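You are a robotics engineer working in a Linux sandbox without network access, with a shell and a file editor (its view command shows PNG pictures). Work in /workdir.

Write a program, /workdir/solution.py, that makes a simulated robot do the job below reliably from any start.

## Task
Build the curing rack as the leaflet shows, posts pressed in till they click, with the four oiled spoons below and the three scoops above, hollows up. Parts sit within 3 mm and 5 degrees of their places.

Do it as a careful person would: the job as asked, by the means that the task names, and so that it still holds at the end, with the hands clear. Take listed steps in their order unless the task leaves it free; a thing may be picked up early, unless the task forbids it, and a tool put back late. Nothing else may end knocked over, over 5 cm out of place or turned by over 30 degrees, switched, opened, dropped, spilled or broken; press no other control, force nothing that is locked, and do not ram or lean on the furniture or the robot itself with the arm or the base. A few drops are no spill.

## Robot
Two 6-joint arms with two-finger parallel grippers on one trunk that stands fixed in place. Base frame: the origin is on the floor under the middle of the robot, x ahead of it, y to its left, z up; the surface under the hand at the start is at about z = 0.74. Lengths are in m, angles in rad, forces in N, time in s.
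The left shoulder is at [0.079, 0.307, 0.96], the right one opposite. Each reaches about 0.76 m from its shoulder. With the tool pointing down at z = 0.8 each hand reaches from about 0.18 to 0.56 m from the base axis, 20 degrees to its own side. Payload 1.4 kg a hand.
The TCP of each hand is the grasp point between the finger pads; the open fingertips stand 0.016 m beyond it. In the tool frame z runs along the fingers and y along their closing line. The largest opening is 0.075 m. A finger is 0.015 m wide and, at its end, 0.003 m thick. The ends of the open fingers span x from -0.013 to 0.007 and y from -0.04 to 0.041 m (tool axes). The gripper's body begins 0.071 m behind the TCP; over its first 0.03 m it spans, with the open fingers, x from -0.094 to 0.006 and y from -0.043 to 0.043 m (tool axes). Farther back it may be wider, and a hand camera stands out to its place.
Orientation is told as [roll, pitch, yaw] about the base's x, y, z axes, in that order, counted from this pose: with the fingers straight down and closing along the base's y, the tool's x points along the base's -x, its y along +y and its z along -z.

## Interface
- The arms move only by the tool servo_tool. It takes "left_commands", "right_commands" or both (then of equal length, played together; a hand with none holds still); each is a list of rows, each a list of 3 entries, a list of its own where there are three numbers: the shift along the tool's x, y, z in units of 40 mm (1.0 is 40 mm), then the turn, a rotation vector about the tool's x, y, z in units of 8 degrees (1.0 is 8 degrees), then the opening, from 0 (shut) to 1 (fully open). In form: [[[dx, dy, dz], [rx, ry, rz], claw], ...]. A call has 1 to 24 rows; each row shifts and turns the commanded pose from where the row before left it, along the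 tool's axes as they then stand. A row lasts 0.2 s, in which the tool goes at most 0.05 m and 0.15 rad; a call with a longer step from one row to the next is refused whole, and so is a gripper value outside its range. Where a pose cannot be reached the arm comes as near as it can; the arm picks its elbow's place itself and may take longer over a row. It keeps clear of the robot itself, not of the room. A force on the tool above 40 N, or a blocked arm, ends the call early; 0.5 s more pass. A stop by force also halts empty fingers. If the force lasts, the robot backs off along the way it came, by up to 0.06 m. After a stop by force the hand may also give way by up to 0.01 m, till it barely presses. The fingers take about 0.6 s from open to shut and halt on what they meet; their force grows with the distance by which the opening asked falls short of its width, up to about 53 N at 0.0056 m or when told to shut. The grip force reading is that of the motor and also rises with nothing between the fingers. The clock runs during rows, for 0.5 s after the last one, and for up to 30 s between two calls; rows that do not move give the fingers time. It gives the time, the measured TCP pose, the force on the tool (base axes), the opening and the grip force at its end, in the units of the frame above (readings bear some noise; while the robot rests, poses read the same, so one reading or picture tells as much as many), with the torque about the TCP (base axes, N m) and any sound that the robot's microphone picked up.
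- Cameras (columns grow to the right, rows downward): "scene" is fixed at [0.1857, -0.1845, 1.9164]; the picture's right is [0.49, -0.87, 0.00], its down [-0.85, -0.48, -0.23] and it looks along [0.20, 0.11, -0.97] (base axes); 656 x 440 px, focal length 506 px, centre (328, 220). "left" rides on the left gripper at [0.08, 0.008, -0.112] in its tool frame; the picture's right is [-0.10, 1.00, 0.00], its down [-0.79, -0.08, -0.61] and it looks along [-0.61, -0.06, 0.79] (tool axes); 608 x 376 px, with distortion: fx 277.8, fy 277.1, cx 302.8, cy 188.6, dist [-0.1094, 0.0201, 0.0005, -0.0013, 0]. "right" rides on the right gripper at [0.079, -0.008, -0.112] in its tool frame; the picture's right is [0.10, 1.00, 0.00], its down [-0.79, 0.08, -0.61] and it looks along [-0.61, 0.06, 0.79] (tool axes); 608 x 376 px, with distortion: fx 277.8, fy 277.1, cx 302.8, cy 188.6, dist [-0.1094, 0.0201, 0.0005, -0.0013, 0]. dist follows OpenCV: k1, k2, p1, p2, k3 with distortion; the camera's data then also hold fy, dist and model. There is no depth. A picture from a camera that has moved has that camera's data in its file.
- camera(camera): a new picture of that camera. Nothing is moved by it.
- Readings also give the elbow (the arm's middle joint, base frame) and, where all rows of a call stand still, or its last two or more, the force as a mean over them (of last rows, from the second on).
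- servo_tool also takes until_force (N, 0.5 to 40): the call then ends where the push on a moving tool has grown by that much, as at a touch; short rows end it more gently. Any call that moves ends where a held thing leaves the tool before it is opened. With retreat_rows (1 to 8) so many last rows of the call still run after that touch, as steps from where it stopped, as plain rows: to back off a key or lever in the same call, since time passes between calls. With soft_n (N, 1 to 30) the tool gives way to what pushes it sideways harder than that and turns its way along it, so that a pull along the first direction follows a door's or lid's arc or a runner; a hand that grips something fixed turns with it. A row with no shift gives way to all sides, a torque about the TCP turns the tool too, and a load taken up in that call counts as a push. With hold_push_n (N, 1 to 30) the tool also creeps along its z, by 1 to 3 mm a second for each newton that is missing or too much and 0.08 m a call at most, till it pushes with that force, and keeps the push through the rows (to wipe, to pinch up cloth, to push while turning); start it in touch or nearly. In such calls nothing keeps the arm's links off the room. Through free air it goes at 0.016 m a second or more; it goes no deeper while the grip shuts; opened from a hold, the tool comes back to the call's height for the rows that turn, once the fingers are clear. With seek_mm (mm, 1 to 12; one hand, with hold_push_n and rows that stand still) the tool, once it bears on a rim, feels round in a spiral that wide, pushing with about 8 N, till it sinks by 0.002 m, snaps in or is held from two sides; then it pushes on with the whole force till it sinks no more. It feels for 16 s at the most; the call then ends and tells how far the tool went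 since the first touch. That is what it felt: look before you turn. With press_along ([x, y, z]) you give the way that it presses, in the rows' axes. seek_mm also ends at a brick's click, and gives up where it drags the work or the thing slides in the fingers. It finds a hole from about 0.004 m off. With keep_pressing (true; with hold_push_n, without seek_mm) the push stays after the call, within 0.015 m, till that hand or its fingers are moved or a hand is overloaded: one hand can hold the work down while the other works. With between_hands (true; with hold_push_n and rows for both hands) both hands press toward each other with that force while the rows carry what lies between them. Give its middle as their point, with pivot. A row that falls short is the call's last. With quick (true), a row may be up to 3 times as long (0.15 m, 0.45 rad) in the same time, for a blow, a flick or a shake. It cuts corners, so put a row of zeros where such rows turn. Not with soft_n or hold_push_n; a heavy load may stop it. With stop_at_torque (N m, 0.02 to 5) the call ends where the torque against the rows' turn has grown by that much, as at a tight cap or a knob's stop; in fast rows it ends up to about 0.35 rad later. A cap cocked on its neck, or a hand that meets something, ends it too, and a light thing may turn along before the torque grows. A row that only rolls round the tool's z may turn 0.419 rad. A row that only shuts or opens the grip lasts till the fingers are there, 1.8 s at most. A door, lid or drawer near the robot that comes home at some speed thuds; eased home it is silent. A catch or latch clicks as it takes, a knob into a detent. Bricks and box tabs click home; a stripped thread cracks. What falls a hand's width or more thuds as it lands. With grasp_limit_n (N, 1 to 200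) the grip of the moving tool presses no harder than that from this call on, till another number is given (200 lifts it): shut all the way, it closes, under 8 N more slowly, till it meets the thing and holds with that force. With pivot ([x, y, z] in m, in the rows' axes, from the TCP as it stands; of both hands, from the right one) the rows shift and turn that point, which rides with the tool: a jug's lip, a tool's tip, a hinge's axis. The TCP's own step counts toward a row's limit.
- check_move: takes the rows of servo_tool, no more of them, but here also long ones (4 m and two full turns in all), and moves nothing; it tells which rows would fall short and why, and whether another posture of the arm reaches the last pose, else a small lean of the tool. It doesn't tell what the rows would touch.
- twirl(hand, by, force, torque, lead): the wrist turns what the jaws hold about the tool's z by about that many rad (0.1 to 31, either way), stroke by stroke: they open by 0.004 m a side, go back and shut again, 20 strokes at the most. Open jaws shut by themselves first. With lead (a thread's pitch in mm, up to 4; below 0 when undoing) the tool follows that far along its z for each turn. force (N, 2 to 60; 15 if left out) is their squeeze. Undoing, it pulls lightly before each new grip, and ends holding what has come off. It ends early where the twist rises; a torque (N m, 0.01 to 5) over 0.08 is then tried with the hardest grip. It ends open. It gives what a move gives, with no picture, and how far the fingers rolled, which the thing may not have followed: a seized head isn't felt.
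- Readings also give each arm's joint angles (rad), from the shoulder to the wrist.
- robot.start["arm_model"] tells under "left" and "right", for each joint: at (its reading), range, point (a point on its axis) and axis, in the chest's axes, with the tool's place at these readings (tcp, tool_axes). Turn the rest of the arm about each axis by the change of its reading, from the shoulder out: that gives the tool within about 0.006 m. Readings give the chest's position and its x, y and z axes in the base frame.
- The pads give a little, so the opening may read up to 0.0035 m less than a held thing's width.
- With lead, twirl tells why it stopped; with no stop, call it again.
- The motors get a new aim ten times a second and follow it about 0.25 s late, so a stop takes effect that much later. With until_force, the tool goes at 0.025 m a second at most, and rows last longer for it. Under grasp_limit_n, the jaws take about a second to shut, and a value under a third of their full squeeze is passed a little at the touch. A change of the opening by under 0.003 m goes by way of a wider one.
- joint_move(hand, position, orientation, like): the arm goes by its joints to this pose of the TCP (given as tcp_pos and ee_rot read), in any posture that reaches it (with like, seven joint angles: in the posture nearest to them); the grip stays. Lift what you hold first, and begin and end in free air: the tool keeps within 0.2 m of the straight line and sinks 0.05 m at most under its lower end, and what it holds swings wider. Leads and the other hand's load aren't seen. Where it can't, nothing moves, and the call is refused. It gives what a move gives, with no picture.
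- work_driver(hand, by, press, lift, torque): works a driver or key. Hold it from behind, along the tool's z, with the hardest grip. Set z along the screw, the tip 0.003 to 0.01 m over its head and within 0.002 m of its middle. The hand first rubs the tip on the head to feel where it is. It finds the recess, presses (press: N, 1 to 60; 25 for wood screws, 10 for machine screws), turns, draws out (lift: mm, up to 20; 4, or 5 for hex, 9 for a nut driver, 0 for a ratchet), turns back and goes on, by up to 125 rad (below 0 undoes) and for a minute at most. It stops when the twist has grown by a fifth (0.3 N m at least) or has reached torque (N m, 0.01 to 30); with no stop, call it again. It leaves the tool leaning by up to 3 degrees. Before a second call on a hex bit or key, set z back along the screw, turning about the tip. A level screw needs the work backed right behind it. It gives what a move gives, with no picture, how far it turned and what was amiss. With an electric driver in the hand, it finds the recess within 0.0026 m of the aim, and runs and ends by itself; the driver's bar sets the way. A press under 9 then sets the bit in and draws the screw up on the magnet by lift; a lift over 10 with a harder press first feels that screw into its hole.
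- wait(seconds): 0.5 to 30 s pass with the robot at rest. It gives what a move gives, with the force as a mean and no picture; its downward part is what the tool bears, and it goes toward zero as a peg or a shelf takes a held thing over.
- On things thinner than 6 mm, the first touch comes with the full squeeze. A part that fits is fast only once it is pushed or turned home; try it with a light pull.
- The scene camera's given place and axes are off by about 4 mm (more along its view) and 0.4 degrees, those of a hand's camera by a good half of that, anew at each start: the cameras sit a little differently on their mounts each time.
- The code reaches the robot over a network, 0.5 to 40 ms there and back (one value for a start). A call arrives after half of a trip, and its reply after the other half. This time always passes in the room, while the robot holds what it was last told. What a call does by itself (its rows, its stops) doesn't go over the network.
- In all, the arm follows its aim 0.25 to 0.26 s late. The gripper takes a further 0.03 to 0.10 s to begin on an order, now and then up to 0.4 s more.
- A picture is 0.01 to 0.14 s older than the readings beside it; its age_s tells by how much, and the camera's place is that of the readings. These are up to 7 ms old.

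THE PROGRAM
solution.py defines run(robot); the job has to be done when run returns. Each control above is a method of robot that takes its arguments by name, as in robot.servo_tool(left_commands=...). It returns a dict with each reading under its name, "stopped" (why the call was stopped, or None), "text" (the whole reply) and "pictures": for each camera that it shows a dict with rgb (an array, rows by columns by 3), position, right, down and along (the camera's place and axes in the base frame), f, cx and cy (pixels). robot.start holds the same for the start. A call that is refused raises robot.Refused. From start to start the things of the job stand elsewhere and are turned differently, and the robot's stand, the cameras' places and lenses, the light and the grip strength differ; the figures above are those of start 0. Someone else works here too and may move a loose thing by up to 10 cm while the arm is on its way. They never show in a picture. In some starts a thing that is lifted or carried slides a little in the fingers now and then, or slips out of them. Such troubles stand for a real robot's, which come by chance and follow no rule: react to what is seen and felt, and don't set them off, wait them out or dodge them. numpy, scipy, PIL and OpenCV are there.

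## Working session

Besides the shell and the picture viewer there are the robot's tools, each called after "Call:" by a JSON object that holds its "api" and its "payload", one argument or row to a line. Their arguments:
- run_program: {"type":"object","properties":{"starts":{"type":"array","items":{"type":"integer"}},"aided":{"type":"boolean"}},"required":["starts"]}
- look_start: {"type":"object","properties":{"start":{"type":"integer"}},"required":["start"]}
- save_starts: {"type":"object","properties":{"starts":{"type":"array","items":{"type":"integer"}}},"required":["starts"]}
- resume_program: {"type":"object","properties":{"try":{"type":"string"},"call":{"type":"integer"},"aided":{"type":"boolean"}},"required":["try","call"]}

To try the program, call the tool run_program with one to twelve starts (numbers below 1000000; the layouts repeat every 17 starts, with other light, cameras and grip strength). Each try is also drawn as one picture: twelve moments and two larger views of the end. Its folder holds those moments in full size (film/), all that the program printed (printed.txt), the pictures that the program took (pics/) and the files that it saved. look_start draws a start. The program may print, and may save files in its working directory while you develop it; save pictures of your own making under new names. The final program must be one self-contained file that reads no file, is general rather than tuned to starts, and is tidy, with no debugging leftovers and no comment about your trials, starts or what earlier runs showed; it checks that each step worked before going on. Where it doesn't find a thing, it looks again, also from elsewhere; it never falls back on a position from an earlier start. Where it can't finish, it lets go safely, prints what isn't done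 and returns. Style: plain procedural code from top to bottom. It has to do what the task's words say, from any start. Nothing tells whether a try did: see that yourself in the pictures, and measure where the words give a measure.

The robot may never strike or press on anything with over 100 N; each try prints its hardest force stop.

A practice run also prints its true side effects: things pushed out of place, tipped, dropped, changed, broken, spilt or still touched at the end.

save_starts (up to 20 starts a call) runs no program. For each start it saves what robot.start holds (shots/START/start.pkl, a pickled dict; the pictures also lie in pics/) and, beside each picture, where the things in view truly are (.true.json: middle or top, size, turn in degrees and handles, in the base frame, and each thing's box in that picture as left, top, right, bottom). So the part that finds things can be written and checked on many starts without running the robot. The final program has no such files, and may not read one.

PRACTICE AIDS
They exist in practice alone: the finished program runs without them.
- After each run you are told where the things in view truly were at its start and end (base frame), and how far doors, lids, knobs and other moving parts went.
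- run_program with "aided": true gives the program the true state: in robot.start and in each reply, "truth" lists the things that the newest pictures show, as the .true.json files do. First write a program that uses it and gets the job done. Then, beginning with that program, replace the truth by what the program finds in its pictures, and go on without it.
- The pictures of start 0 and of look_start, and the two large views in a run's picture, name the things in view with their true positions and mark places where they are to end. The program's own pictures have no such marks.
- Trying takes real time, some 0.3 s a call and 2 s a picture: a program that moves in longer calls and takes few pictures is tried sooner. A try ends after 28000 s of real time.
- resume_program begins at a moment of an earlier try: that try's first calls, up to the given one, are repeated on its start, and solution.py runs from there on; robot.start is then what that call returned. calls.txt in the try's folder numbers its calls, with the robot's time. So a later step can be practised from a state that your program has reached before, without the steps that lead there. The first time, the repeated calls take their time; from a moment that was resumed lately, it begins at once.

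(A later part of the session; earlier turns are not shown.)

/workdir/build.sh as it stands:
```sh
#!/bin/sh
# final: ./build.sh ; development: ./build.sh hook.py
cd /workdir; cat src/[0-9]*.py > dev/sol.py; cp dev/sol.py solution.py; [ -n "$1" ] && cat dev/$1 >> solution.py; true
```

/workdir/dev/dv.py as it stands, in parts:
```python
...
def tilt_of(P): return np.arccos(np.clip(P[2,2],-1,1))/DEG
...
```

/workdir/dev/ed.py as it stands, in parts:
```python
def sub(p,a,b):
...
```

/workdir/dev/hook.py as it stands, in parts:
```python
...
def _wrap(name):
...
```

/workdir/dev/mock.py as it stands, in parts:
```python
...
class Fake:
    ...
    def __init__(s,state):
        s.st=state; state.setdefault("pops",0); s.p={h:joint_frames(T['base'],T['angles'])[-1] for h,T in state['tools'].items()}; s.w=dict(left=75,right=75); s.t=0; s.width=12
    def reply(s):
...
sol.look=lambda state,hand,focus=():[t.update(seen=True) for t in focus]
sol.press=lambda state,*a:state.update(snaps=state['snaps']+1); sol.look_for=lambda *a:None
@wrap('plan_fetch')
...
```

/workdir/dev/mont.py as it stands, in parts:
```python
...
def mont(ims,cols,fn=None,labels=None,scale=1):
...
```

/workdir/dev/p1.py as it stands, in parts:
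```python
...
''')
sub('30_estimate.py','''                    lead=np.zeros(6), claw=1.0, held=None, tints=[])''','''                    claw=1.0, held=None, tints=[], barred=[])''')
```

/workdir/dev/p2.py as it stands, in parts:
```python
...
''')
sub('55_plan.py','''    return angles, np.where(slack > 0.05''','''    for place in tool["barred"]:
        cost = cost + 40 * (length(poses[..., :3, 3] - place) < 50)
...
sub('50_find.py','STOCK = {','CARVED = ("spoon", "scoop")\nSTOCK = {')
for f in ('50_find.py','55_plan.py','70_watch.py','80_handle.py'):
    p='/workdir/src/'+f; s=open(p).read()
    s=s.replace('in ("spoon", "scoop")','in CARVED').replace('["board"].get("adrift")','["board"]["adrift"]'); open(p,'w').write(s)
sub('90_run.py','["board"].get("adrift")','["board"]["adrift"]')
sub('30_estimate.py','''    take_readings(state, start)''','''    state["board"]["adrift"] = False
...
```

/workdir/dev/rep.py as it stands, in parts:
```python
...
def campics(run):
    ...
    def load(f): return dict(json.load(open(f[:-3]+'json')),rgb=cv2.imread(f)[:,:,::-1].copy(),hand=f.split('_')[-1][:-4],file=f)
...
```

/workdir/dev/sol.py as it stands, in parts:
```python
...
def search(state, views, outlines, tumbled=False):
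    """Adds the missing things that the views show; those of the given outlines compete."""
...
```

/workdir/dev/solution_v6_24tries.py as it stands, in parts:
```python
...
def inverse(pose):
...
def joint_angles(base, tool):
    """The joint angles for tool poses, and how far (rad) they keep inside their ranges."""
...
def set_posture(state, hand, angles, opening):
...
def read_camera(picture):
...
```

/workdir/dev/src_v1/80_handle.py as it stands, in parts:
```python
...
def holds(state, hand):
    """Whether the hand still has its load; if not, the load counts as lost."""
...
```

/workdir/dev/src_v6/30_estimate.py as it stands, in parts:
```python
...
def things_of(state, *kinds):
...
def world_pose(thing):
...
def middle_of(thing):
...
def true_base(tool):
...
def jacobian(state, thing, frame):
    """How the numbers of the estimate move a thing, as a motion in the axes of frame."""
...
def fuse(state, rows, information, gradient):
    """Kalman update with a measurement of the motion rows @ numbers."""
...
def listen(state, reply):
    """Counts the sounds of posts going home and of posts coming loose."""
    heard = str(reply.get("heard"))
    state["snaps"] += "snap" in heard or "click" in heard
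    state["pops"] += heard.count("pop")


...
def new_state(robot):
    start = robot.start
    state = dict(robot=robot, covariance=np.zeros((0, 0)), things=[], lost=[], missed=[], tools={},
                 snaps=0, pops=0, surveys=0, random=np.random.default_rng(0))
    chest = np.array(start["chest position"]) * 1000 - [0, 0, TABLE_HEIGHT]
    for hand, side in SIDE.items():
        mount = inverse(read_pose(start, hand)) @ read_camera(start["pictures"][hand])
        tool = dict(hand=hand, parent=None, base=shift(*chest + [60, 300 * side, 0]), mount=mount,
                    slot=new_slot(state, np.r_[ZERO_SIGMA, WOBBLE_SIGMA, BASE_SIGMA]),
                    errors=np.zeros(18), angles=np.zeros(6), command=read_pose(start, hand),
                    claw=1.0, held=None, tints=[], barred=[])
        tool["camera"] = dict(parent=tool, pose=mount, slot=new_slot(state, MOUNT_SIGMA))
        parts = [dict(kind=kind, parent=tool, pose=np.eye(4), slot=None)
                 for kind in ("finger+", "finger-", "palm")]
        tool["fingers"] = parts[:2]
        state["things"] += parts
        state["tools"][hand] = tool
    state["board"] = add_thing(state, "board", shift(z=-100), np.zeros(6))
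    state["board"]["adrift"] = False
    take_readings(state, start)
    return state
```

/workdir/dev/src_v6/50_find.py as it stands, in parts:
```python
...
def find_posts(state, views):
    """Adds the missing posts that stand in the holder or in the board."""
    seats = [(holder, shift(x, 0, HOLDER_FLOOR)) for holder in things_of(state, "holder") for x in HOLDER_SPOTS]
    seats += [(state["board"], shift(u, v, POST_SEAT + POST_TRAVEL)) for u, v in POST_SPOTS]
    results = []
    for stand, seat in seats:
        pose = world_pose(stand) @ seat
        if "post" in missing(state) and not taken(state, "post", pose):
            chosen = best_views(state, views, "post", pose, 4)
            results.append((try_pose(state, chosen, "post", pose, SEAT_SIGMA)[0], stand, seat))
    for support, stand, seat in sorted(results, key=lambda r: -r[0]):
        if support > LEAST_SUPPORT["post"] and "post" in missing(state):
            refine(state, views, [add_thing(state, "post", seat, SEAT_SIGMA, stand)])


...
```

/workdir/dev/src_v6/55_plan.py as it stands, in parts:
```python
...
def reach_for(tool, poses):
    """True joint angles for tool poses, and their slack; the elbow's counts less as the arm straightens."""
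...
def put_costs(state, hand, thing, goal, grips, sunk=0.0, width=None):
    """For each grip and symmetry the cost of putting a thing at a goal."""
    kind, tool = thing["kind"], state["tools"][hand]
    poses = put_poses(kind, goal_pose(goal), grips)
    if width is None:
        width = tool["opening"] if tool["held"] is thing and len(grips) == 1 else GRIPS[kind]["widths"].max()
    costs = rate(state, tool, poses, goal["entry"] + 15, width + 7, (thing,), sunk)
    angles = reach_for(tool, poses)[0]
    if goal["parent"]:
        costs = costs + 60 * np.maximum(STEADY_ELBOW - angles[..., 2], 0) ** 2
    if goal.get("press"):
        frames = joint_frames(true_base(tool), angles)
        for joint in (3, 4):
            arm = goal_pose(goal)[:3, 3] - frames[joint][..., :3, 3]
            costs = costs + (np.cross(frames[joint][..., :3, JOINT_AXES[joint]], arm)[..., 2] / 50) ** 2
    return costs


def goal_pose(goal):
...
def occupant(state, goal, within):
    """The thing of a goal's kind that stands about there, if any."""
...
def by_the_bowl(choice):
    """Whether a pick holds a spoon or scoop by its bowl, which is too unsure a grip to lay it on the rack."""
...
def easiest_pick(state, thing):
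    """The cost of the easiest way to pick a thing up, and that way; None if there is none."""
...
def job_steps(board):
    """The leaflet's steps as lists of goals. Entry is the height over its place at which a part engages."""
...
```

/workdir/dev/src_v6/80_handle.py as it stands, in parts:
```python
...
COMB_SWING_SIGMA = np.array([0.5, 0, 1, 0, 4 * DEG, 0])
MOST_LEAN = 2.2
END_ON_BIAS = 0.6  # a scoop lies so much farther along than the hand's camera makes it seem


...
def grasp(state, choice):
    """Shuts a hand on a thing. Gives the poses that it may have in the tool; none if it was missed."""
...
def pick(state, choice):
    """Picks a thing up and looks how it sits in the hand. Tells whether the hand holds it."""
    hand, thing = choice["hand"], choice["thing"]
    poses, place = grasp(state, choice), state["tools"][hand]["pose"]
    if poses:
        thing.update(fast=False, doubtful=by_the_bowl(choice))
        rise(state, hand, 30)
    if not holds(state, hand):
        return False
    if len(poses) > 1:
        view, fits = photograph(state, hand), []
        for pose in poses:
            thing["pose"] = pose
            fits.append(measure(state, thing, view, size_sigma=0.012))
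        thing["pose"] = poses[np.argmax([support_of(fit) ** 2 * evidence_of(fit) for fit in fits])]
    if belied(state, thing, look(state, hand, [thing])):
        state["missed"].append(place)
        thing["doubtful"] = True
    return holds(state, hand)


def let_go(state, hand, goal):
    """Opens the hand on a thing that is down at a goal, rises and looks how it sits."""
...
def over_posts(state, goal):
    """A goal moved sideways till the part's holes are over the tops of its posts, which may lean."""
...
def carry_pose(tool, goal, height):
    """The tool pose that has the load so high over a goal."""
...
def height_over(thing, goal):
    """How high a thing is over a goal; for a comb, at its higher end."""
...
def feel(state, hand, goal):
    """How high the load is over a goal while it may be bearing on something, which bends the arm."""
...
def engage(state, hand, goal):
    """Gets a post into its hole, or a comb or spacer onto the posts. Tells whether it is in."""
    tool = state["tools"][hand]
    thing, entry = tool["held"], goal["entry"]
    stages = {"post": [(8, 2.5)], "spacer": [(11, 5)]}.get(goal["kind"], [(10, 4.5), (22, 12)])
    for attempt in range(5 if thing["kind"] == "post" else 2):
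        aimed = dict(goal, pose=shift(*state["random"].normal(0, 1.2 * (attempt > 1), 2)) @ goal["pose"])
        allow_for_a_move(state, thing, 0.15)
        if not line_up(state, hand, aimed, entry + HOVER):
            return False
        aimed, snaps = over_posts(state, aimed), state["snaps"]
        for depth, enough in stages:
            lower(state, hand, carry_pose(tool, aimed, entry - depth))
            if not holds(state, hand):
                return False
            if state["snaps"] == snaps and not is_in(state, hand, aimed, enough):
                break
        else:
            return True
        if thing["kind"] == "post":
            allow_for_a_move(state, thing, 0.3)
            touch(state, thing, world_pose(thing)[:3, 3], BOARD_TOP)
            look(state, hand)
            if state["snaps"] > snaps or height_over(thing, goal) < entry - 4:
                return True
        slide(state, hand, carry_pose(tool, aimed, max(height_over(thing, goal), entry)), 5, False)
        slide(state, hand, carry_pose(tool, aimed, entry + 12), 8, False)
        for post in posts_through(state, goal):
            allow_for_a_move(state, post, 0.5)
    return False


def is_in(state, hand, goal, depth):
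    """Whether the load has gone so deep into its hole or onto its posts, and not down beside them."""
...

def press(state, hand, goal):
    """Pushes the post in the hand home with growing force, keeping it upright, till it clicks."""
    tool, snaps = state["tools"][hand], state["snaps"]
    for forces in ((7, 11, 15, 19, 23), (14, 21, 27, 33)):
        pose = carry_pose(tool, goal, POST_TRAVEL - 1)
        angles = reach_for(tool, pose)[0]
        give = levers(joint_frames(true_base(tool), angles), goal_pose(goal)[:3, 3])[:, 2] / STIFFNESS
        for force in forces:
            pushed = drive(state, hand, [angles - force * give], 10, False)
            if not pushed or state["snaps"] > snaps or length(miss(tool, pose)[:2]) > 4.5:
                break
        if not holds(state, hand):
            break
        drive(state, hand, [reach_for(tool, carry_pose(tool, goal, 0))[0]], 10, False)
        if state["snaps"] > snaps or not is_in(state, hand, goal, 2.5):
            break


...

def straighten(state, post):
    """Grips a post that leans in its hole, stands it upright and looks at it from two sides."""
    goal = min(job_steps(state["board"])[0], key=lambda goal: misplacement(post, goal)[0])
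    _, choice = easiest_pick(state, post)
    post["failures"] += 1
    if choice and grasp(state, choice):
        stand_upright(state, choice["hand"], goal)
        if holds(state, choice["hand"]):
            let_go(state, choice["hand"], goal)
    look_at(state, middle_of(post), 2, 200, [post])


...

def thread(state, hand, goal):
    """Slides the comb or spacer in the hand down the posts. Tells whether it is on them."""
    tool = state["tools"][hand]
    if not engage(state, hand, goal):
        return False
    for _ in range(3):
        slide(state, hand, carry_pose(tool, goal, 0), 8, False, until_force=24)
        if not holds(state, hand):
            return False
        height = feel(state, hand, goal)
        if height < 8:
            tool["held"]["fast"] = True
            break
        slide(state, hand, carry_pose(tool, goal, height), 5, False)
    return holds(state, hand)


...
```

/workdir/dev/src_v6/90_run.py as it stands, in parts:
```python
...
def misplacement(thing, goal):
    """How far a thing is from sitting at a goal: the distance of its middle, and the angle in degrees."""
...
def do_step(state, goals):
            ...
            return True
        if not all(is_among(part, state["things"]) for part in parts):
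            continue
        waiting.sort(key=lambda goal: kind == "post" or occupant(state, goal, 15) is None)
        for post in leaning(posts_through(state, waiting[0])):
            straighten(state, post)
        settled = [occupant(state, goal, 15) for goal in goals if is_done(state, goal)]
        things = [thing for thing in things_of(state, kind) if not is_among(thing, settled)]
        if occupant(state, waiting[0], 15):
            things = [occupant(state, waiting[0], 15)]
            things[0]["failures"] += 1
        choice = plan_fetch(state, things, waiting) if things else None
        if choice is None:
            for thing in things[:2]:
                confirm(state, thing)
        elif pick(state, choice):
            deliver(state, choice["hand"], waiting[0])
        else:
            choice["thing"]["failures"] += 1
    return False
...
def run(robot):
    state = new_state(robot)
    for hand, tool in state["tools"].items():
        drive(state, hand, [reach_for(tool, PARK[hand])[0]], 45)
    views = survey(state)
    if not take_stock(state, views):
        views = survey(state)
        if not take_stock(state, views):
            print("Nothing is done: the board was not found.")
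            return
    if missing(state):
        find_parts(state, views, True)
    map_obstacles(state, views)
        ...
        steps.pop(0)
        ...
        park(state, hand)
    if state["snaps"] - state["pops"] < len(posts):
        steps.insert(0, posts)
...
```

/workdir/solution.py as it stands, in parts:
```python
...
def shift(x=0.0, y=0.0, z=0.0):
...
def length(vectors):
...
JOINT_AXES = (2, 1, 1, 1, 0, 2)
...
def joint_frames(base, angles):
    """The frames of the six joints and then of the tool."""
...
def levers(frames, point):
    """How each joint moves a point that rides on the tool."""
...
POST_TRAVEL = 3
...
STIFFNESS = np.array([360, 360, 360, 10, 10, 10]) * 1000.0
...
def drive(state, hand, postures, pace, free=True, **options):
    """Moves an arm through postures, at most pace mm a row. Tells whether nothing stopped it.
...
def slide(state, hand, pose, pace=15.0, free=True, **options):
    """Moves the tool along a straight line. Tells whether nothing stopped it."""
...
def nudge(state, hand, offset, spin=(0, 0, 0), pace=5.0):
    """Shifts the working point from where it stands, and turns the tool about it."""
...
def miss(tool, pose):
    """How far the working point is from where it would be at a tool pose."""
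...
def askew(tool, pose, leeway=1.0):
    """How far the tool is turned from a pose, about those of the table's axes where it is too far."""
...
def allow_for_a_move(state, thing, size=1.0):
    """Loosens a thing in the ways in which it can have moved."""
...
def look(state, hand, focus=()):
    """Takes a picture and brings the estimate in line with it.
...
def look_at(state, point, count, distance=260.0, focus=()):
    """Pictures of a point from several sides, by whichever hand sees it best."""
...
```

View /workdir/v/a.png

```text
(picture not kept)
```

```bash
cd /workdir; ./build.sh; cmp solution.py dev/solution_v6_24tries.py && echo same; diff -r src dev/src_v6 && echo srcsame; cd dev; python3 - <<'E'
from rep import *
S,P=campics('025_start777790'); state=pickle.load(open('/tmp/s.pkl','rb')); ims=[];L=[]
for p in P:
    if p['call']>417 and p['t']<900:
        T=state['tools'][p['hand']]; a,_=joint_angles(T['base'],read_camera(p)@inverse(T['mount'])); set_posture(state,p['hand'],a,10)
        ims.append(p['rgb'][60:290,150:450,::-1].copy()); L.append(f"{p['call']}{p['hand'][0]} {T['pose'][0,3]:.0f} {T['pose'][1,3]:.0f} {T['pose'][2,3]:.0f} t{180-tilt_of(T['pose']):.0f}")
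print(len(ims)); k=len(ims)//18+1; mont(ims[::k],6,'../v/a.png',L[::k],.85)
E
```

```text
same
srcsame
195 195
42
```

View /workdir/v/a.png

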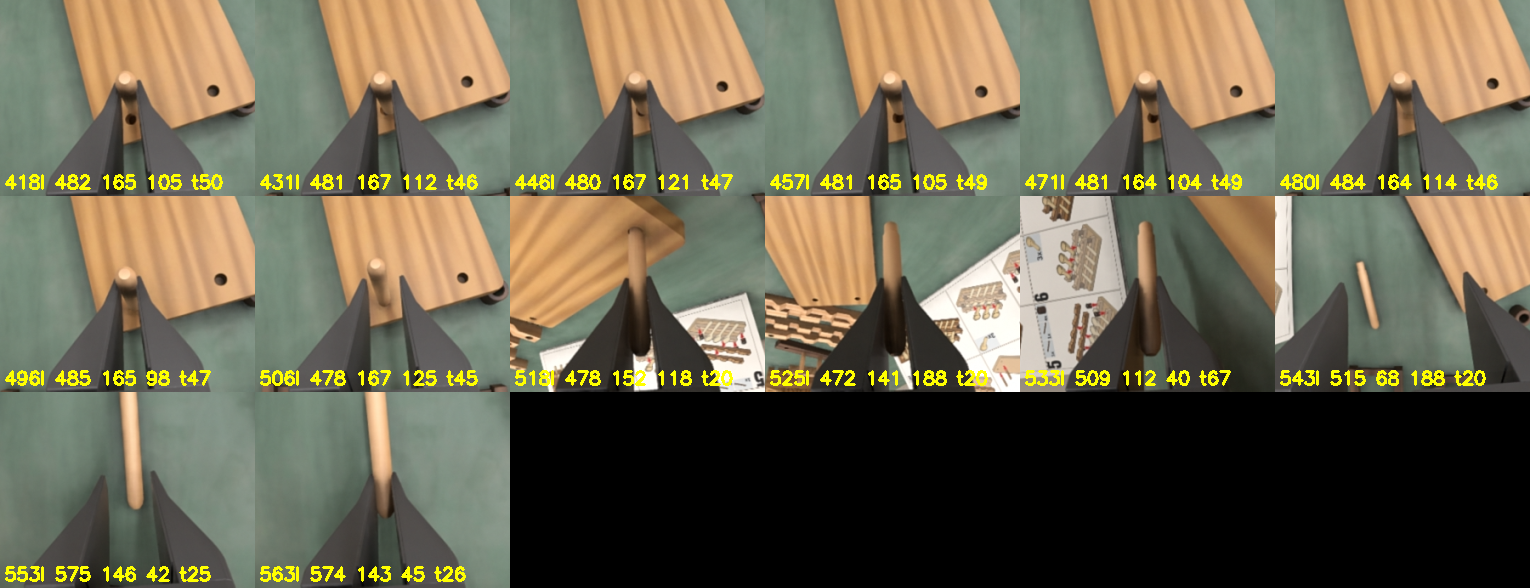

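```bash
cd /workdir; sed -n 484,526p runs/025_start777790/calls.txt | awk '{printf "%s:%s%s ", $1,$2,substr($4,1,1)}'; cd dev; python3 - <<'E'
from rep import *
S,P=campics('025_start777790'); state=pickle.load(open('/tmp/s.pkl','rb')); ims=[];L=[]
for p in P:
    if 488<p['call']<524:
        T=state['tools'][p['hand']]; a,_=joint_angles(T['base'],read_camera(p)@inverse(T['mount'])); set_posture(state,p['hand'],a,10)
        ims.append(p['rgb'][40:290,130:470,::-1].copy()); L.append(f"{p['call']}{p['hand'][0]} {T['pose'][0,3]:.0f} {T['pose'][1,3]:.0f} {T['pose'][2,3]:.0f} t{180-tilt_of(T['pose']):.0f}")
print(len(ims)); mont(ims,4,'../v/a.png',L,1)
E
cd ../runs; grep -h -A12 'PLAN post' 0{16,17,18,19,21,23}_*/trace.txt | grep -c 'PLAN post'; grep -H 'put True post board' 0{16,17,18,19,21,23}_*/trace.txt | grep -v fast | cut -c1-120
```

```text
484:753.4s 485:754.8s 486:756.1s 487:757.5s 488:757.5c 489:758.9s 490:760.6s 491:762.2s 492:763.7s 493:765.3s 494:766.8s 495:769.5s 496:769.6c 497:771.8s 498:773.5s 499:775.5s 500:776.8s 501:776.8c 502:776.9c 503:778.2s 504:779.5s 505:781.4s 506:781.5c 507:786.9s 508:788.3s 509:788.3c 510:789.7s 511:792.2s 512:792.2c 513:793.6s 514:795.0s 515:796.1s 516:797.5s 517:799.2s 518:799.2c 519:799.3c 520:803.7s 521:805.0s 522:805.0c 523:810.0s 524:811.3s 525:811.3c 526:815.2s 195 195
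9
262
019_start118/trace.txt:[296 413s]  put True post board [122. -39.   6.] off [2.8 0.8] grep: 017_*/trace.txt: No such file or directory
grep: 017_*/trace.txt: No such file or directory
```

View /workdir/v/a.png

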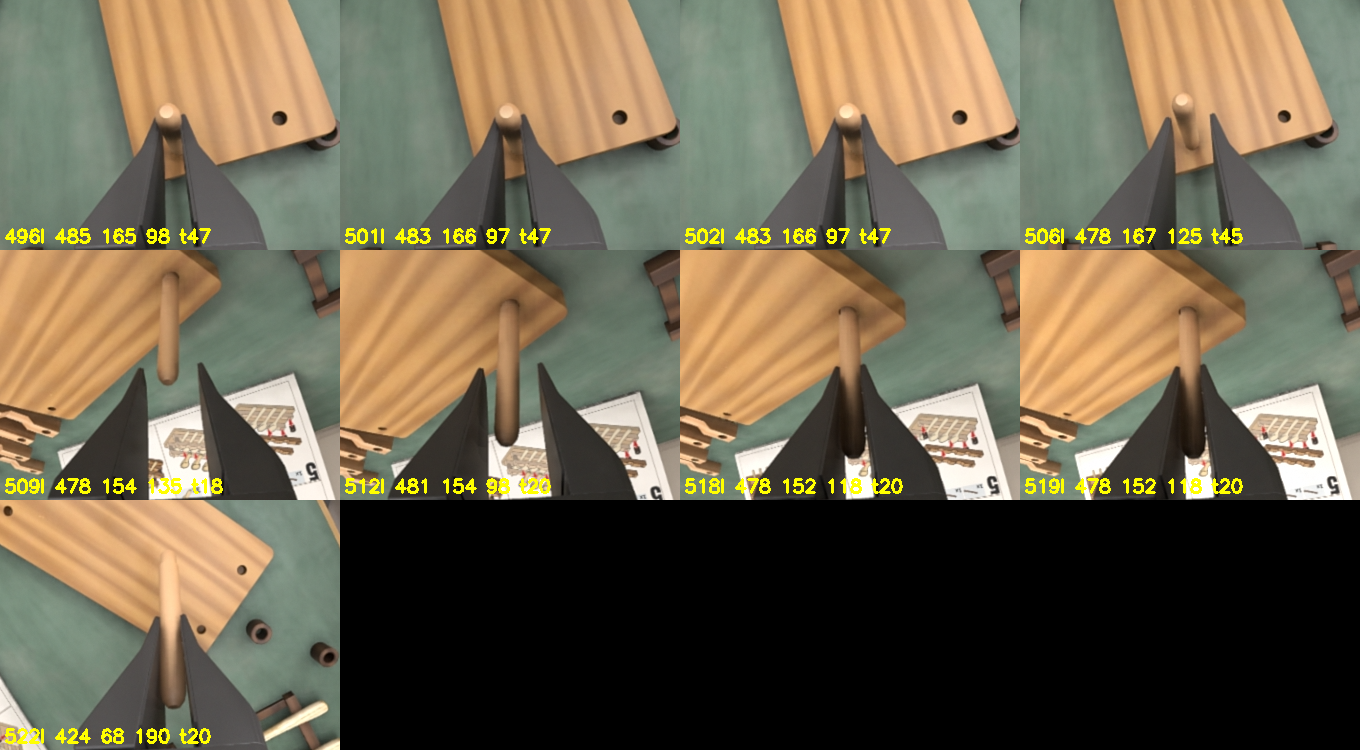

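```bash
cd /workdir/runs; python3 - <<'E'
import glob,re
for f in sorted(glob.glob('0*/trace.txt')):
    L=open(f).read().split('\n')
    for i,l in enumerate(L):
        if 'put True post board' in l and 'fast' not in l:
            j=next((k for k in range(i+1,len(L)) if 'PLAN' in L[k]),None)
            if j is None: continue
            e=next((k for k in range(j+1,len(L)) if 'PLAN' in L[k]),len(L))
            mv=0
            for x in L[j:e]:
                m=re.search(r'look.* board \[([^\]]*)\]',x)
                if m:
                    v=[float(t) for t in m.group(1).split()]; mv=max(mv,(v[0]**2+v[1]**2)**.5)
            print(f[:12],L[j][:62].split('] ',1)[1],'board moved',round(mv,1),'snap' if any('snap' in x for x in L[j:e]) else '')
E
grep -h 'PLAN post' 0{19,21,23}_*/trace.txt | sed 's/.*cost \([0-9.]*\).*/\1/' | sort -n | tail -22 | tr '\n' ' '; sed -n 78,108p ../dev/hook.py
```

```text
019_start118 PLAN post [122. -39.   6.] right at [ 450.9 -177.1  board moved 0 
11.7 11.7 11.7 12.2 12.2 12.5 12.6 12.6 12.6 12.9 12.9 20.8 21.6 22.0 22.3 22.3 22.3 22.4 22.6 22.8 22.9 23.6 @_wrap('press')
def _(f, state, hand, goal):
    d = globals()['drive']; T = state['tools'][hand]; p0 = goal_pose(goal)
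    def dd(*a, **k):
        r = d(*a, **k); _say('    press', _tw(inverse(p0) @ world_pose(T['held'])), 'F', np.array(state['reply'][hand + '_wrist_force'])); return r
    globals()['drive'] = dd
    try: return f(state, hand, goal)
    finally: globals()['drive'] = d
@_wrap('feel')
def _(f, state, hand, goal):
    r = f(state, hand, goal); _say(f'   feel {r:.1f} of {goal["entry"]}', _tw(inverse(goal_pose(goal)) @ world_pose(state['tools'][hand]['held']))); return r
@_wrap('put')
def _(f, state, hand, goal):
    t = state['tools'][hand]['held']; r = f(state, hand, goal)
    _say(' put', r, goal['kind'], 'board' if goal['parent'] else 'table', goal['pose'][:3, 3], 'off', np.array(misplacement(t, goal)), 'fast' * t['fast']); return r
@_wrap('do_step')
def _(f, state, goals):
    r = f(state, goals); _say('STEP', goals[0]['kind'], r, *[np.array(misplacement(occupant(state, g, 15), g)) for g in goals if occupant(state, g, 15)]); return r
@_wrap('identify')
def _(f, state, views):
    m = missing(state); f(state, views); _say('IDENTIFY', len(views), m, '->', missing(state))
@_wrap('map_obstacles')
def _(f, state, views):
    f(state, views); _say('SURVEY missing', missing(state))
for _n in ('back_off', 'inspect', 'leave', 'pick', 'straighten', 'clear_the_way', 'engage', 'line_up', 'set_aside', 'thread', 'lay', 'plug'):
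    @_wrap(_n)
    def _(f, *a, _n=_n):
        r = f(*a); _say(' ' + _n, r); return r
@_wrap('stand_upright')
def _(f, state, hand, goal):
    t = state['tools'][hand]['held']; a = _tw(inverse(goal_pose(goal)) @ world_pose(t)); f(state, hand, goal); _say('   upright', a, '->', _tw(inverse(goal_pose(goal)) @ world_pose(t)))
```

```bash
cd /workdir/dev; python3 - <<'E'
from ed import *
sub('30_estimate.py','''    """Counts the sounds of posts going home and of posts coming loose."""
    heard = str(reply.get("heard"))
    state["snaps"] += "snap" in heard or "click" in heard
    state["pops"] += heard.count("pop")
''','''    """A click tells that the post in the hand has gone home; a pop, that one has come loose."""
    heard = str(reply.get("heard"))
    for post in filter(in_hand, things_of(state, "post")):
        post["fast"] |= "snap" in heard or "click" in heard
    state["popped"] |= "pop" in heard
''')
sub('30_estimate.py','snaps=0, pops=0, surveys=0','popped=False, surveys=0')
sub('90_run.py','if state["snaps"] - state["pops"] < len(posts):','if state["popped"]:')
sub('80_handle.py','''MOST_LEAN = 2.2
''','''MOST_LEAN = 2.2
PRESS_FORCES = ((7, 11, 15, 19, 23), (9, 14, 19, 24, 29), (14, 21, 27, 33))
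''')
sub('80_handle.py','aimed, snaps = over_posts(state, aimed), state["snaps"]','aimed = over_posts(state, aimed)')
sub('80_handle.py','if state["snaps"] == snaps and not is_in(state, hand, aimed, enough):','if not thing["fast"] and not is_in(state, hand, aimed, enough):')
sub('80_handle.py','if state["snaps"] > snaps or height_over(thing, goal) < entry - 4:','if thing["fast"] or height_over(thing, goal) < entry - 4:')
s=open('/workdir/src/80_handle.py').read()
a=s.index('def press(state'); b=s.index('def thread(state')
new='''def is_rooted(state, hand, goal):
    """Whether the post in the hand is well down in its hole. If so, the hole tells how it has swung in the fingers."""
    post = state["tools"][hand]["held"]
    allow_for_a_move(state, post, 0.4)
    height, foot = feel(state, hand, goal), shift(*world_pose(post)[:3, 3])
    offset = (goal_pose(goal) - foot)[:2, 3]
    if height > goal["entry"] - 5 or length(offset) > 20:
        return False
    rows = jacobian(state, post, foot) - jacobian(state, goal["parent"], foot)
    fuse(state, rows, np.diag([1.0, 1, 0, 0, 0, 0]), np.r_[offset, 0, 0, 0, 0])
    return True


def press(state, hand, goal, forces):
    """Pushes the post in the hand home with growing force, keeping it upright, till it clicks or goes askew."""
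    tool = state["tools"][hand]
    pose = carry_pose(tool, goal, POST_TRAVEL - 1)
    angles = reach_for(tool, pose)[0]
    give = levers(joint_frames(true_base(tool), angles), goal_pose(goal)[:3, 3])[:, 2] / STIFFNESS
    for force in forces:
        pushed = drive(state, hand, [angles - force * give], 10, False)
        if not pushed or tool["held"]["fast"] or length(miss(tool, pose)[:2]) > 4.5:
            break
    if holds(state, hand):
        drive(state, hand, [reach_for(tool, carry_pose(tool, goal, 0))[0]], 10, False)


def stand_upright(state, hand, goal):
    """Turns the post in the hand about its foot, which is in its hole, till it stands upright."""
    post = state["tools"][hand]["held"]
    allow_for_a_move(state, post, 0.2)
    look(state, hand, [post, state["board"]])
    pinch = [0, 0, inverse(post["pose"])[2, 3], 1]
    for _ in range(4):
        off = ((world_pose(post) - goal_pose(goal)) @ pinch)[:3]
        if length(off[:2]) < 0.6 or not nudge(state, hand, [0, 0, 0], 0.8 * np.cross(off, [0, 0, 1]) / pinch[2]):
            break


def seat(state, hand, goal):
    """Presses the post in the hand home, if the goal says so, and stands it upright. Tells whether it is still in."""
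    post = state["tools"][hand]["held"]
    for forces in PRESS_FORCES:
        if goal["press"] and not post["fast"]:
            press(state, hand, goal, forces)
        if not holds(state, hand) or not (post["fast"] or is_rooted(state, hand, goal)):
            return False
        stand_upright(state, hand, goal)
        if not holds(state, hand) or post["fast"] or not goal["press"]:
            break
    return holds(state, hand)


def hole_of(state, post):
    """The goal in whose hole a post stands, if any."""
    return next((goal for goal in job_steps(state["board"])[0] if max(misplacement(post, goal)) < 15), None)


def reseat(state, post):
    """Grips a post that leans or is loose in its hole, seats it there and looks at it from two sides."""
    goal, (_, choice) = hole_of(state, post), easiest_pick(state, post)
    post["failures"] += 1
    if goal and choice and grasp(state, choice):
        seat(state, choice["hand"], goal)
        if holds(state, choice["hand"]):
            let_go(state, choice["hand"], goal)
    look_at(state, middle_of(post), 2, 200, [post])


def plug(state, hand, goal):
    """Sets the post in the hand into a hole and seats it. Tells whether it is in."""
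    if not engage(state, hand, goal):
        return False
    slide(state, hand, carry_pose(state["tools"][hand], goal, POST_TRAVEL), 8, False)
    return holds(state, hand) and seat(state, hand, goal)


def unplug(state, hand, goal):
    """Draws a loose post out of its hole upright and in short steps; askew, it would jam and lift the board."""
    tool = state["tools"][hand]
    stand_upright(state, hand, goal)
    pose = shift(z=goal["entry"]) @ tool["pose"]
    for _ in range(10):
        x, y, z = miss(tool, pose)
        if z > 0 or not nudge(state, hand, [-x / 2, -y / 2, 3], -0.5 * askew(tool, pose, 0.4)):
            break


'''
open('/workdir/src/80_handle.py','w').write(s[:a]+new+s[b:])
sub('80_handle.py','''    poses, place = grasp(state, choice), state["tools"][hand]["pose"]
    if poses:
        thing.update(fast=False, doubtful=by_the_bowl(choice))
''','''    hole = hole_of(state, thing) if thing["kind"] == "post" else None
    poses, place = grasp(state, choice), state["tools"][hand]["pose"]
    if poses:
        thing.update(fast=False, doubtful=by_the_bowl(choice))
        if hole:
            unplug(state, hand, hole)
''')
sub('90_run.py','''            straighten(state, post)
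''','''            reseat(state, post)
''')
sub('90_run.py','''        if occupant(state, waiting[0], 15):
            things = [occupant(state, waiting[0], 15)]
            things[0]["failures"] += 1
''','''        misplaced = occupant(state, waiting[0], 15)
        if misplaced and kind == "post" and hole_of(state, misplaced):
            reseat(state, misplaced)
            continue
        if misplaced:
            things = [misplaced]
            misplaced["failures"] += 1
''')
sub('55_plan.py','''            costs = costs + (np.cross(frames[joint][..., :3, JOINT_AXES[joint]], arm)[..., 2] / 50) ** 2
''','''            costs = costs + (np.cross(frames[joint][..., :3, JOINT_AXES[joint]], arm)[..., 2] / 50) ** 2
        foot_hidden = np.maximum(grips[:, 2, 0] - 0.25, 0)
        costs = costs + 40 * foot_hidden[:, None]
''')
E
cd /workdir; sed -i 's/\bseats = \[(holder/holes = [(holder/; s/    seats += /    holes += /; s/for stand, seat in seats:/for stand, hole in holes:/; s/world_pose(stand) @ seat/world_pose(stand) @ hole/; s/stand, seat))/stand, hole))/; s/for support, stand, seat in/for support, stand, hole in/; s/"post", seat, SEAT_SIGMA/"post", hole, SEAT_SIGMA/' src/50_find.py; grep -n 'snaps\|\bseats\?\b\|straighten(' src/*.py
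python3 - <<'E'
s=open('/workdir/dev/hook.py').read()
s=s.replace("""@_wrap('press')
def _(f, state, hand, goal):""","""@_wrap('press')
def _(f, state, hand, goal, forces):""").replace("try: return f(state, hand, goal)\n","try: return f(state, hand, goal, forces)\n").replace("'straighten'","'reseat', 'unplug', 'is_rooted'")
open('/workdir/dev/hook.py','w').write(s)
s=open('/workdir/dev/mock.py').read()
s=s.replace('state.setdefault("pops",0)','state.setdefault("popped",False)').replace("sol.press=lambda state,*a:state.update(snaps=state['snaps']+1)","sol.press=lambda state,hand,*a:state['tools'][hand]['held'].update(fast=True)")
open('/workdir/dev/mock.py','w').write(s)
s=open('/workdir/dev/ov.py').read(); open('/workdir/dev/ov.py','w').write(s.replace('straighten','reseat'))
E
./build.sh; awk 'length>120' solution.py; cd dev; python3 mock.py 006_start34 007_start44 2>&1 | tail -4 | cut -c1-300; grep -H 'FORGET post' ../runs/0{15,16,18,19,21,23}_*/trace.txt | cut -c9-100
```

```text
src/50_find.py:110:def snapshot(state):
src/50_find.py:138:    saved = snapshot(state)
src/50_find.py:242:    saved, wanted, results = snapshot(state), missing(state), []
src/50_find.py:285:    saved, board = snapshot(state), state["board"]
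src/80_handle.py:287:def seat(state, hand, goal):
src/80_handle.py:307:    """Grips a post that leans or is loose in its hole, seats it there and looks at it from two sides."""
src/80_handle.py:311:        seat(state, choice["hand"], goal)
src/80_handle.py:318:    """Sets the post in the hand into a hole and seats it. Tells whether it is in."""
src/80_handle.py:322:    return holds(state, hand) and seat(state, hand, goal)
34 18s sim 696s [484. -71.] [] | pos:r6 pos:r1 pos:r0 pos:r0 spo:r2 spo:r0 spo:r4 spo:l2 spo:l1 spo:l2 spa:l8s7 spa:l0 spa:r0 spa:r0 sco:r1 sco:r0 sco:l22s3 > R sco:r2 sco:l2 sco:l6s17 OK
44 19s sim 697s [474.  63.] [] | pos:l13 pos:r8 pos:r1 pos:r0 spo:l3 spo:r10s11 spo:l2 spo:l0 spo:l0 spo:l1 spa:l0 spa:l0 spa:r2 spa:r0 sco:r3 sco:r1 sco:l2 sco:l1 sco:l1 OK
015_start58/trace.txt:[156 273s]   FORGET post [546.4  95.2   8.1]
018_start87/trace.txt:[40 102s]   FORGET post [ 337.2 -347.2    6.5]
018_start87/trace.txt:[59 151s]   FORGET post [ 386.9 -346.1    6.4]
018_start87/trace.txt:[136 314s]   FORGET post [ 436.9 -345.1    6.3]
018_start87/trace.txt:[309 651s]   FORGET post [357.6  47.6  22. ]
018_start87/trace.txt:[322 688s]   FORGET post [362.5 134.   29.4]
018_start87/trace.txt:[338 727s]   FORGET post [353.8   5.5  27.5]
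018_start87/trace.txt:[404 875s]   FORGET post [366.   -4.6  23.1]
019_start118/trace.txt:[332 462s]   FORGET post [ 450.1 -177.7    8.6]
019_start118/trace.txt:[416 598s]   FORGET post [328.2  93.   11.9]
```

```bash
cd /workdir; ls; ls src dev; wc -l solution.py src/*; ls runs 2>/dev/null | tail -5
```

```text
build.sh
dev
pics
runs
shots
solution.py
src
start0
v
dev:
40_old.txt
D_005_start1.pkl
D_005_start10.pkl
D_005_start18.pkl
D_005_start3.pkl
J.pkl
__pycache__
an2.py
armfit.py
bench.py
bf.pkl
bfit.py
bias.py
blur.py
body.py
body2.py
bodyD.pkl
chk.py
cst.py
dbg.py
dv.py
e024.txt
e1.py
e10.py
e11.py
e12.py
e13.py
e14.py
e2.py
e3.py
e4.py
e5.py
ed.py
endchk.py
exp1.py
exp2.py
far.pkl
far.py
ffit.py
g1.py
g_005_start1.pkl
g_005_start10.pkl
g_005_start18.pkl
g_005_start3.pkl
gauge.py
geo.py
held.py
hook.py
hook_res.py
hook_rim.py
hook_x.py
hyp.py
inh.py
jd.py
jl.py
kin.py
lag.py
last.py
lay.py
lean.py
lean2.py
lib0.py
lk.py
m2.py
m3.py
mock.py
mont.py
mont2.py
mv.py
o.txt
o1.txt
ortho.py
ov.py
p1.py
p2.py
p3.py
pfoot.py
pfoot2.py
plot.py
prep.py
probe_body.py
prof
pst.py
refind.py
rel.py
rep.py
rep2.py
res.sh
seen.pkl
seen.py
sfit.py
sfm.py
sfm_005_start1.pkl
sfm_005_start10.pkl
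sfm_005_start18.pkl
sfm_005_start3.pkl
slips.py
sol.py
solution_v6_24tries.py
spfit.py
src_v1
src_v2
src_v3
src_v4
src_v5
src_v6
st_006_start34.pkl
st_006_start35.pkl
st_006_start36.pkl
st_006_start37.pkl
st_006_start38.pkl
st_006_start39.pkl
st_006_start40.pkl
st_006_start41.pkl
st_006_start42.pkl
st_007_start43.pkl
st_007_start44.pkl
st_007_start45.pkl
st_007_start46.pkl
st_007_start47.pkl
st_007_start48.pkl
st_007_start49.pkl
st_007_start50.pkl
sup.py
t.py
t1.py
t10.py
t11.py
t12.py
t13.py
t14.py
t15.py
t16.py
t2.py
t3.py
t4.py
t5.py
t6.py
t7.py
t8.py
t9.py
tfind.py
tp.py
tplan.py
tr.py
w1.py

src:
10_head.py
20_shapes.py
30_estimate.py
40_fit.py
50_find.py
55_plan.py
60_move.py
70_watch.py
80_handle.py
90_run.py
  2659 solution.py
   155 src/10_head.py
   138 src/20_shapes.py
   189 src/30_estimate.py
   288 src/40_fit.py
   411 src/50_find.py
   466 src/55_plan.py
   239 src/60_move.py
   211 src/70_watch.py
   427 src/80_handle.py
   135 src/90_run.py
  5318 total
025_start70018
025_start777790
025_start999998
026_start777790
027_start777790
```

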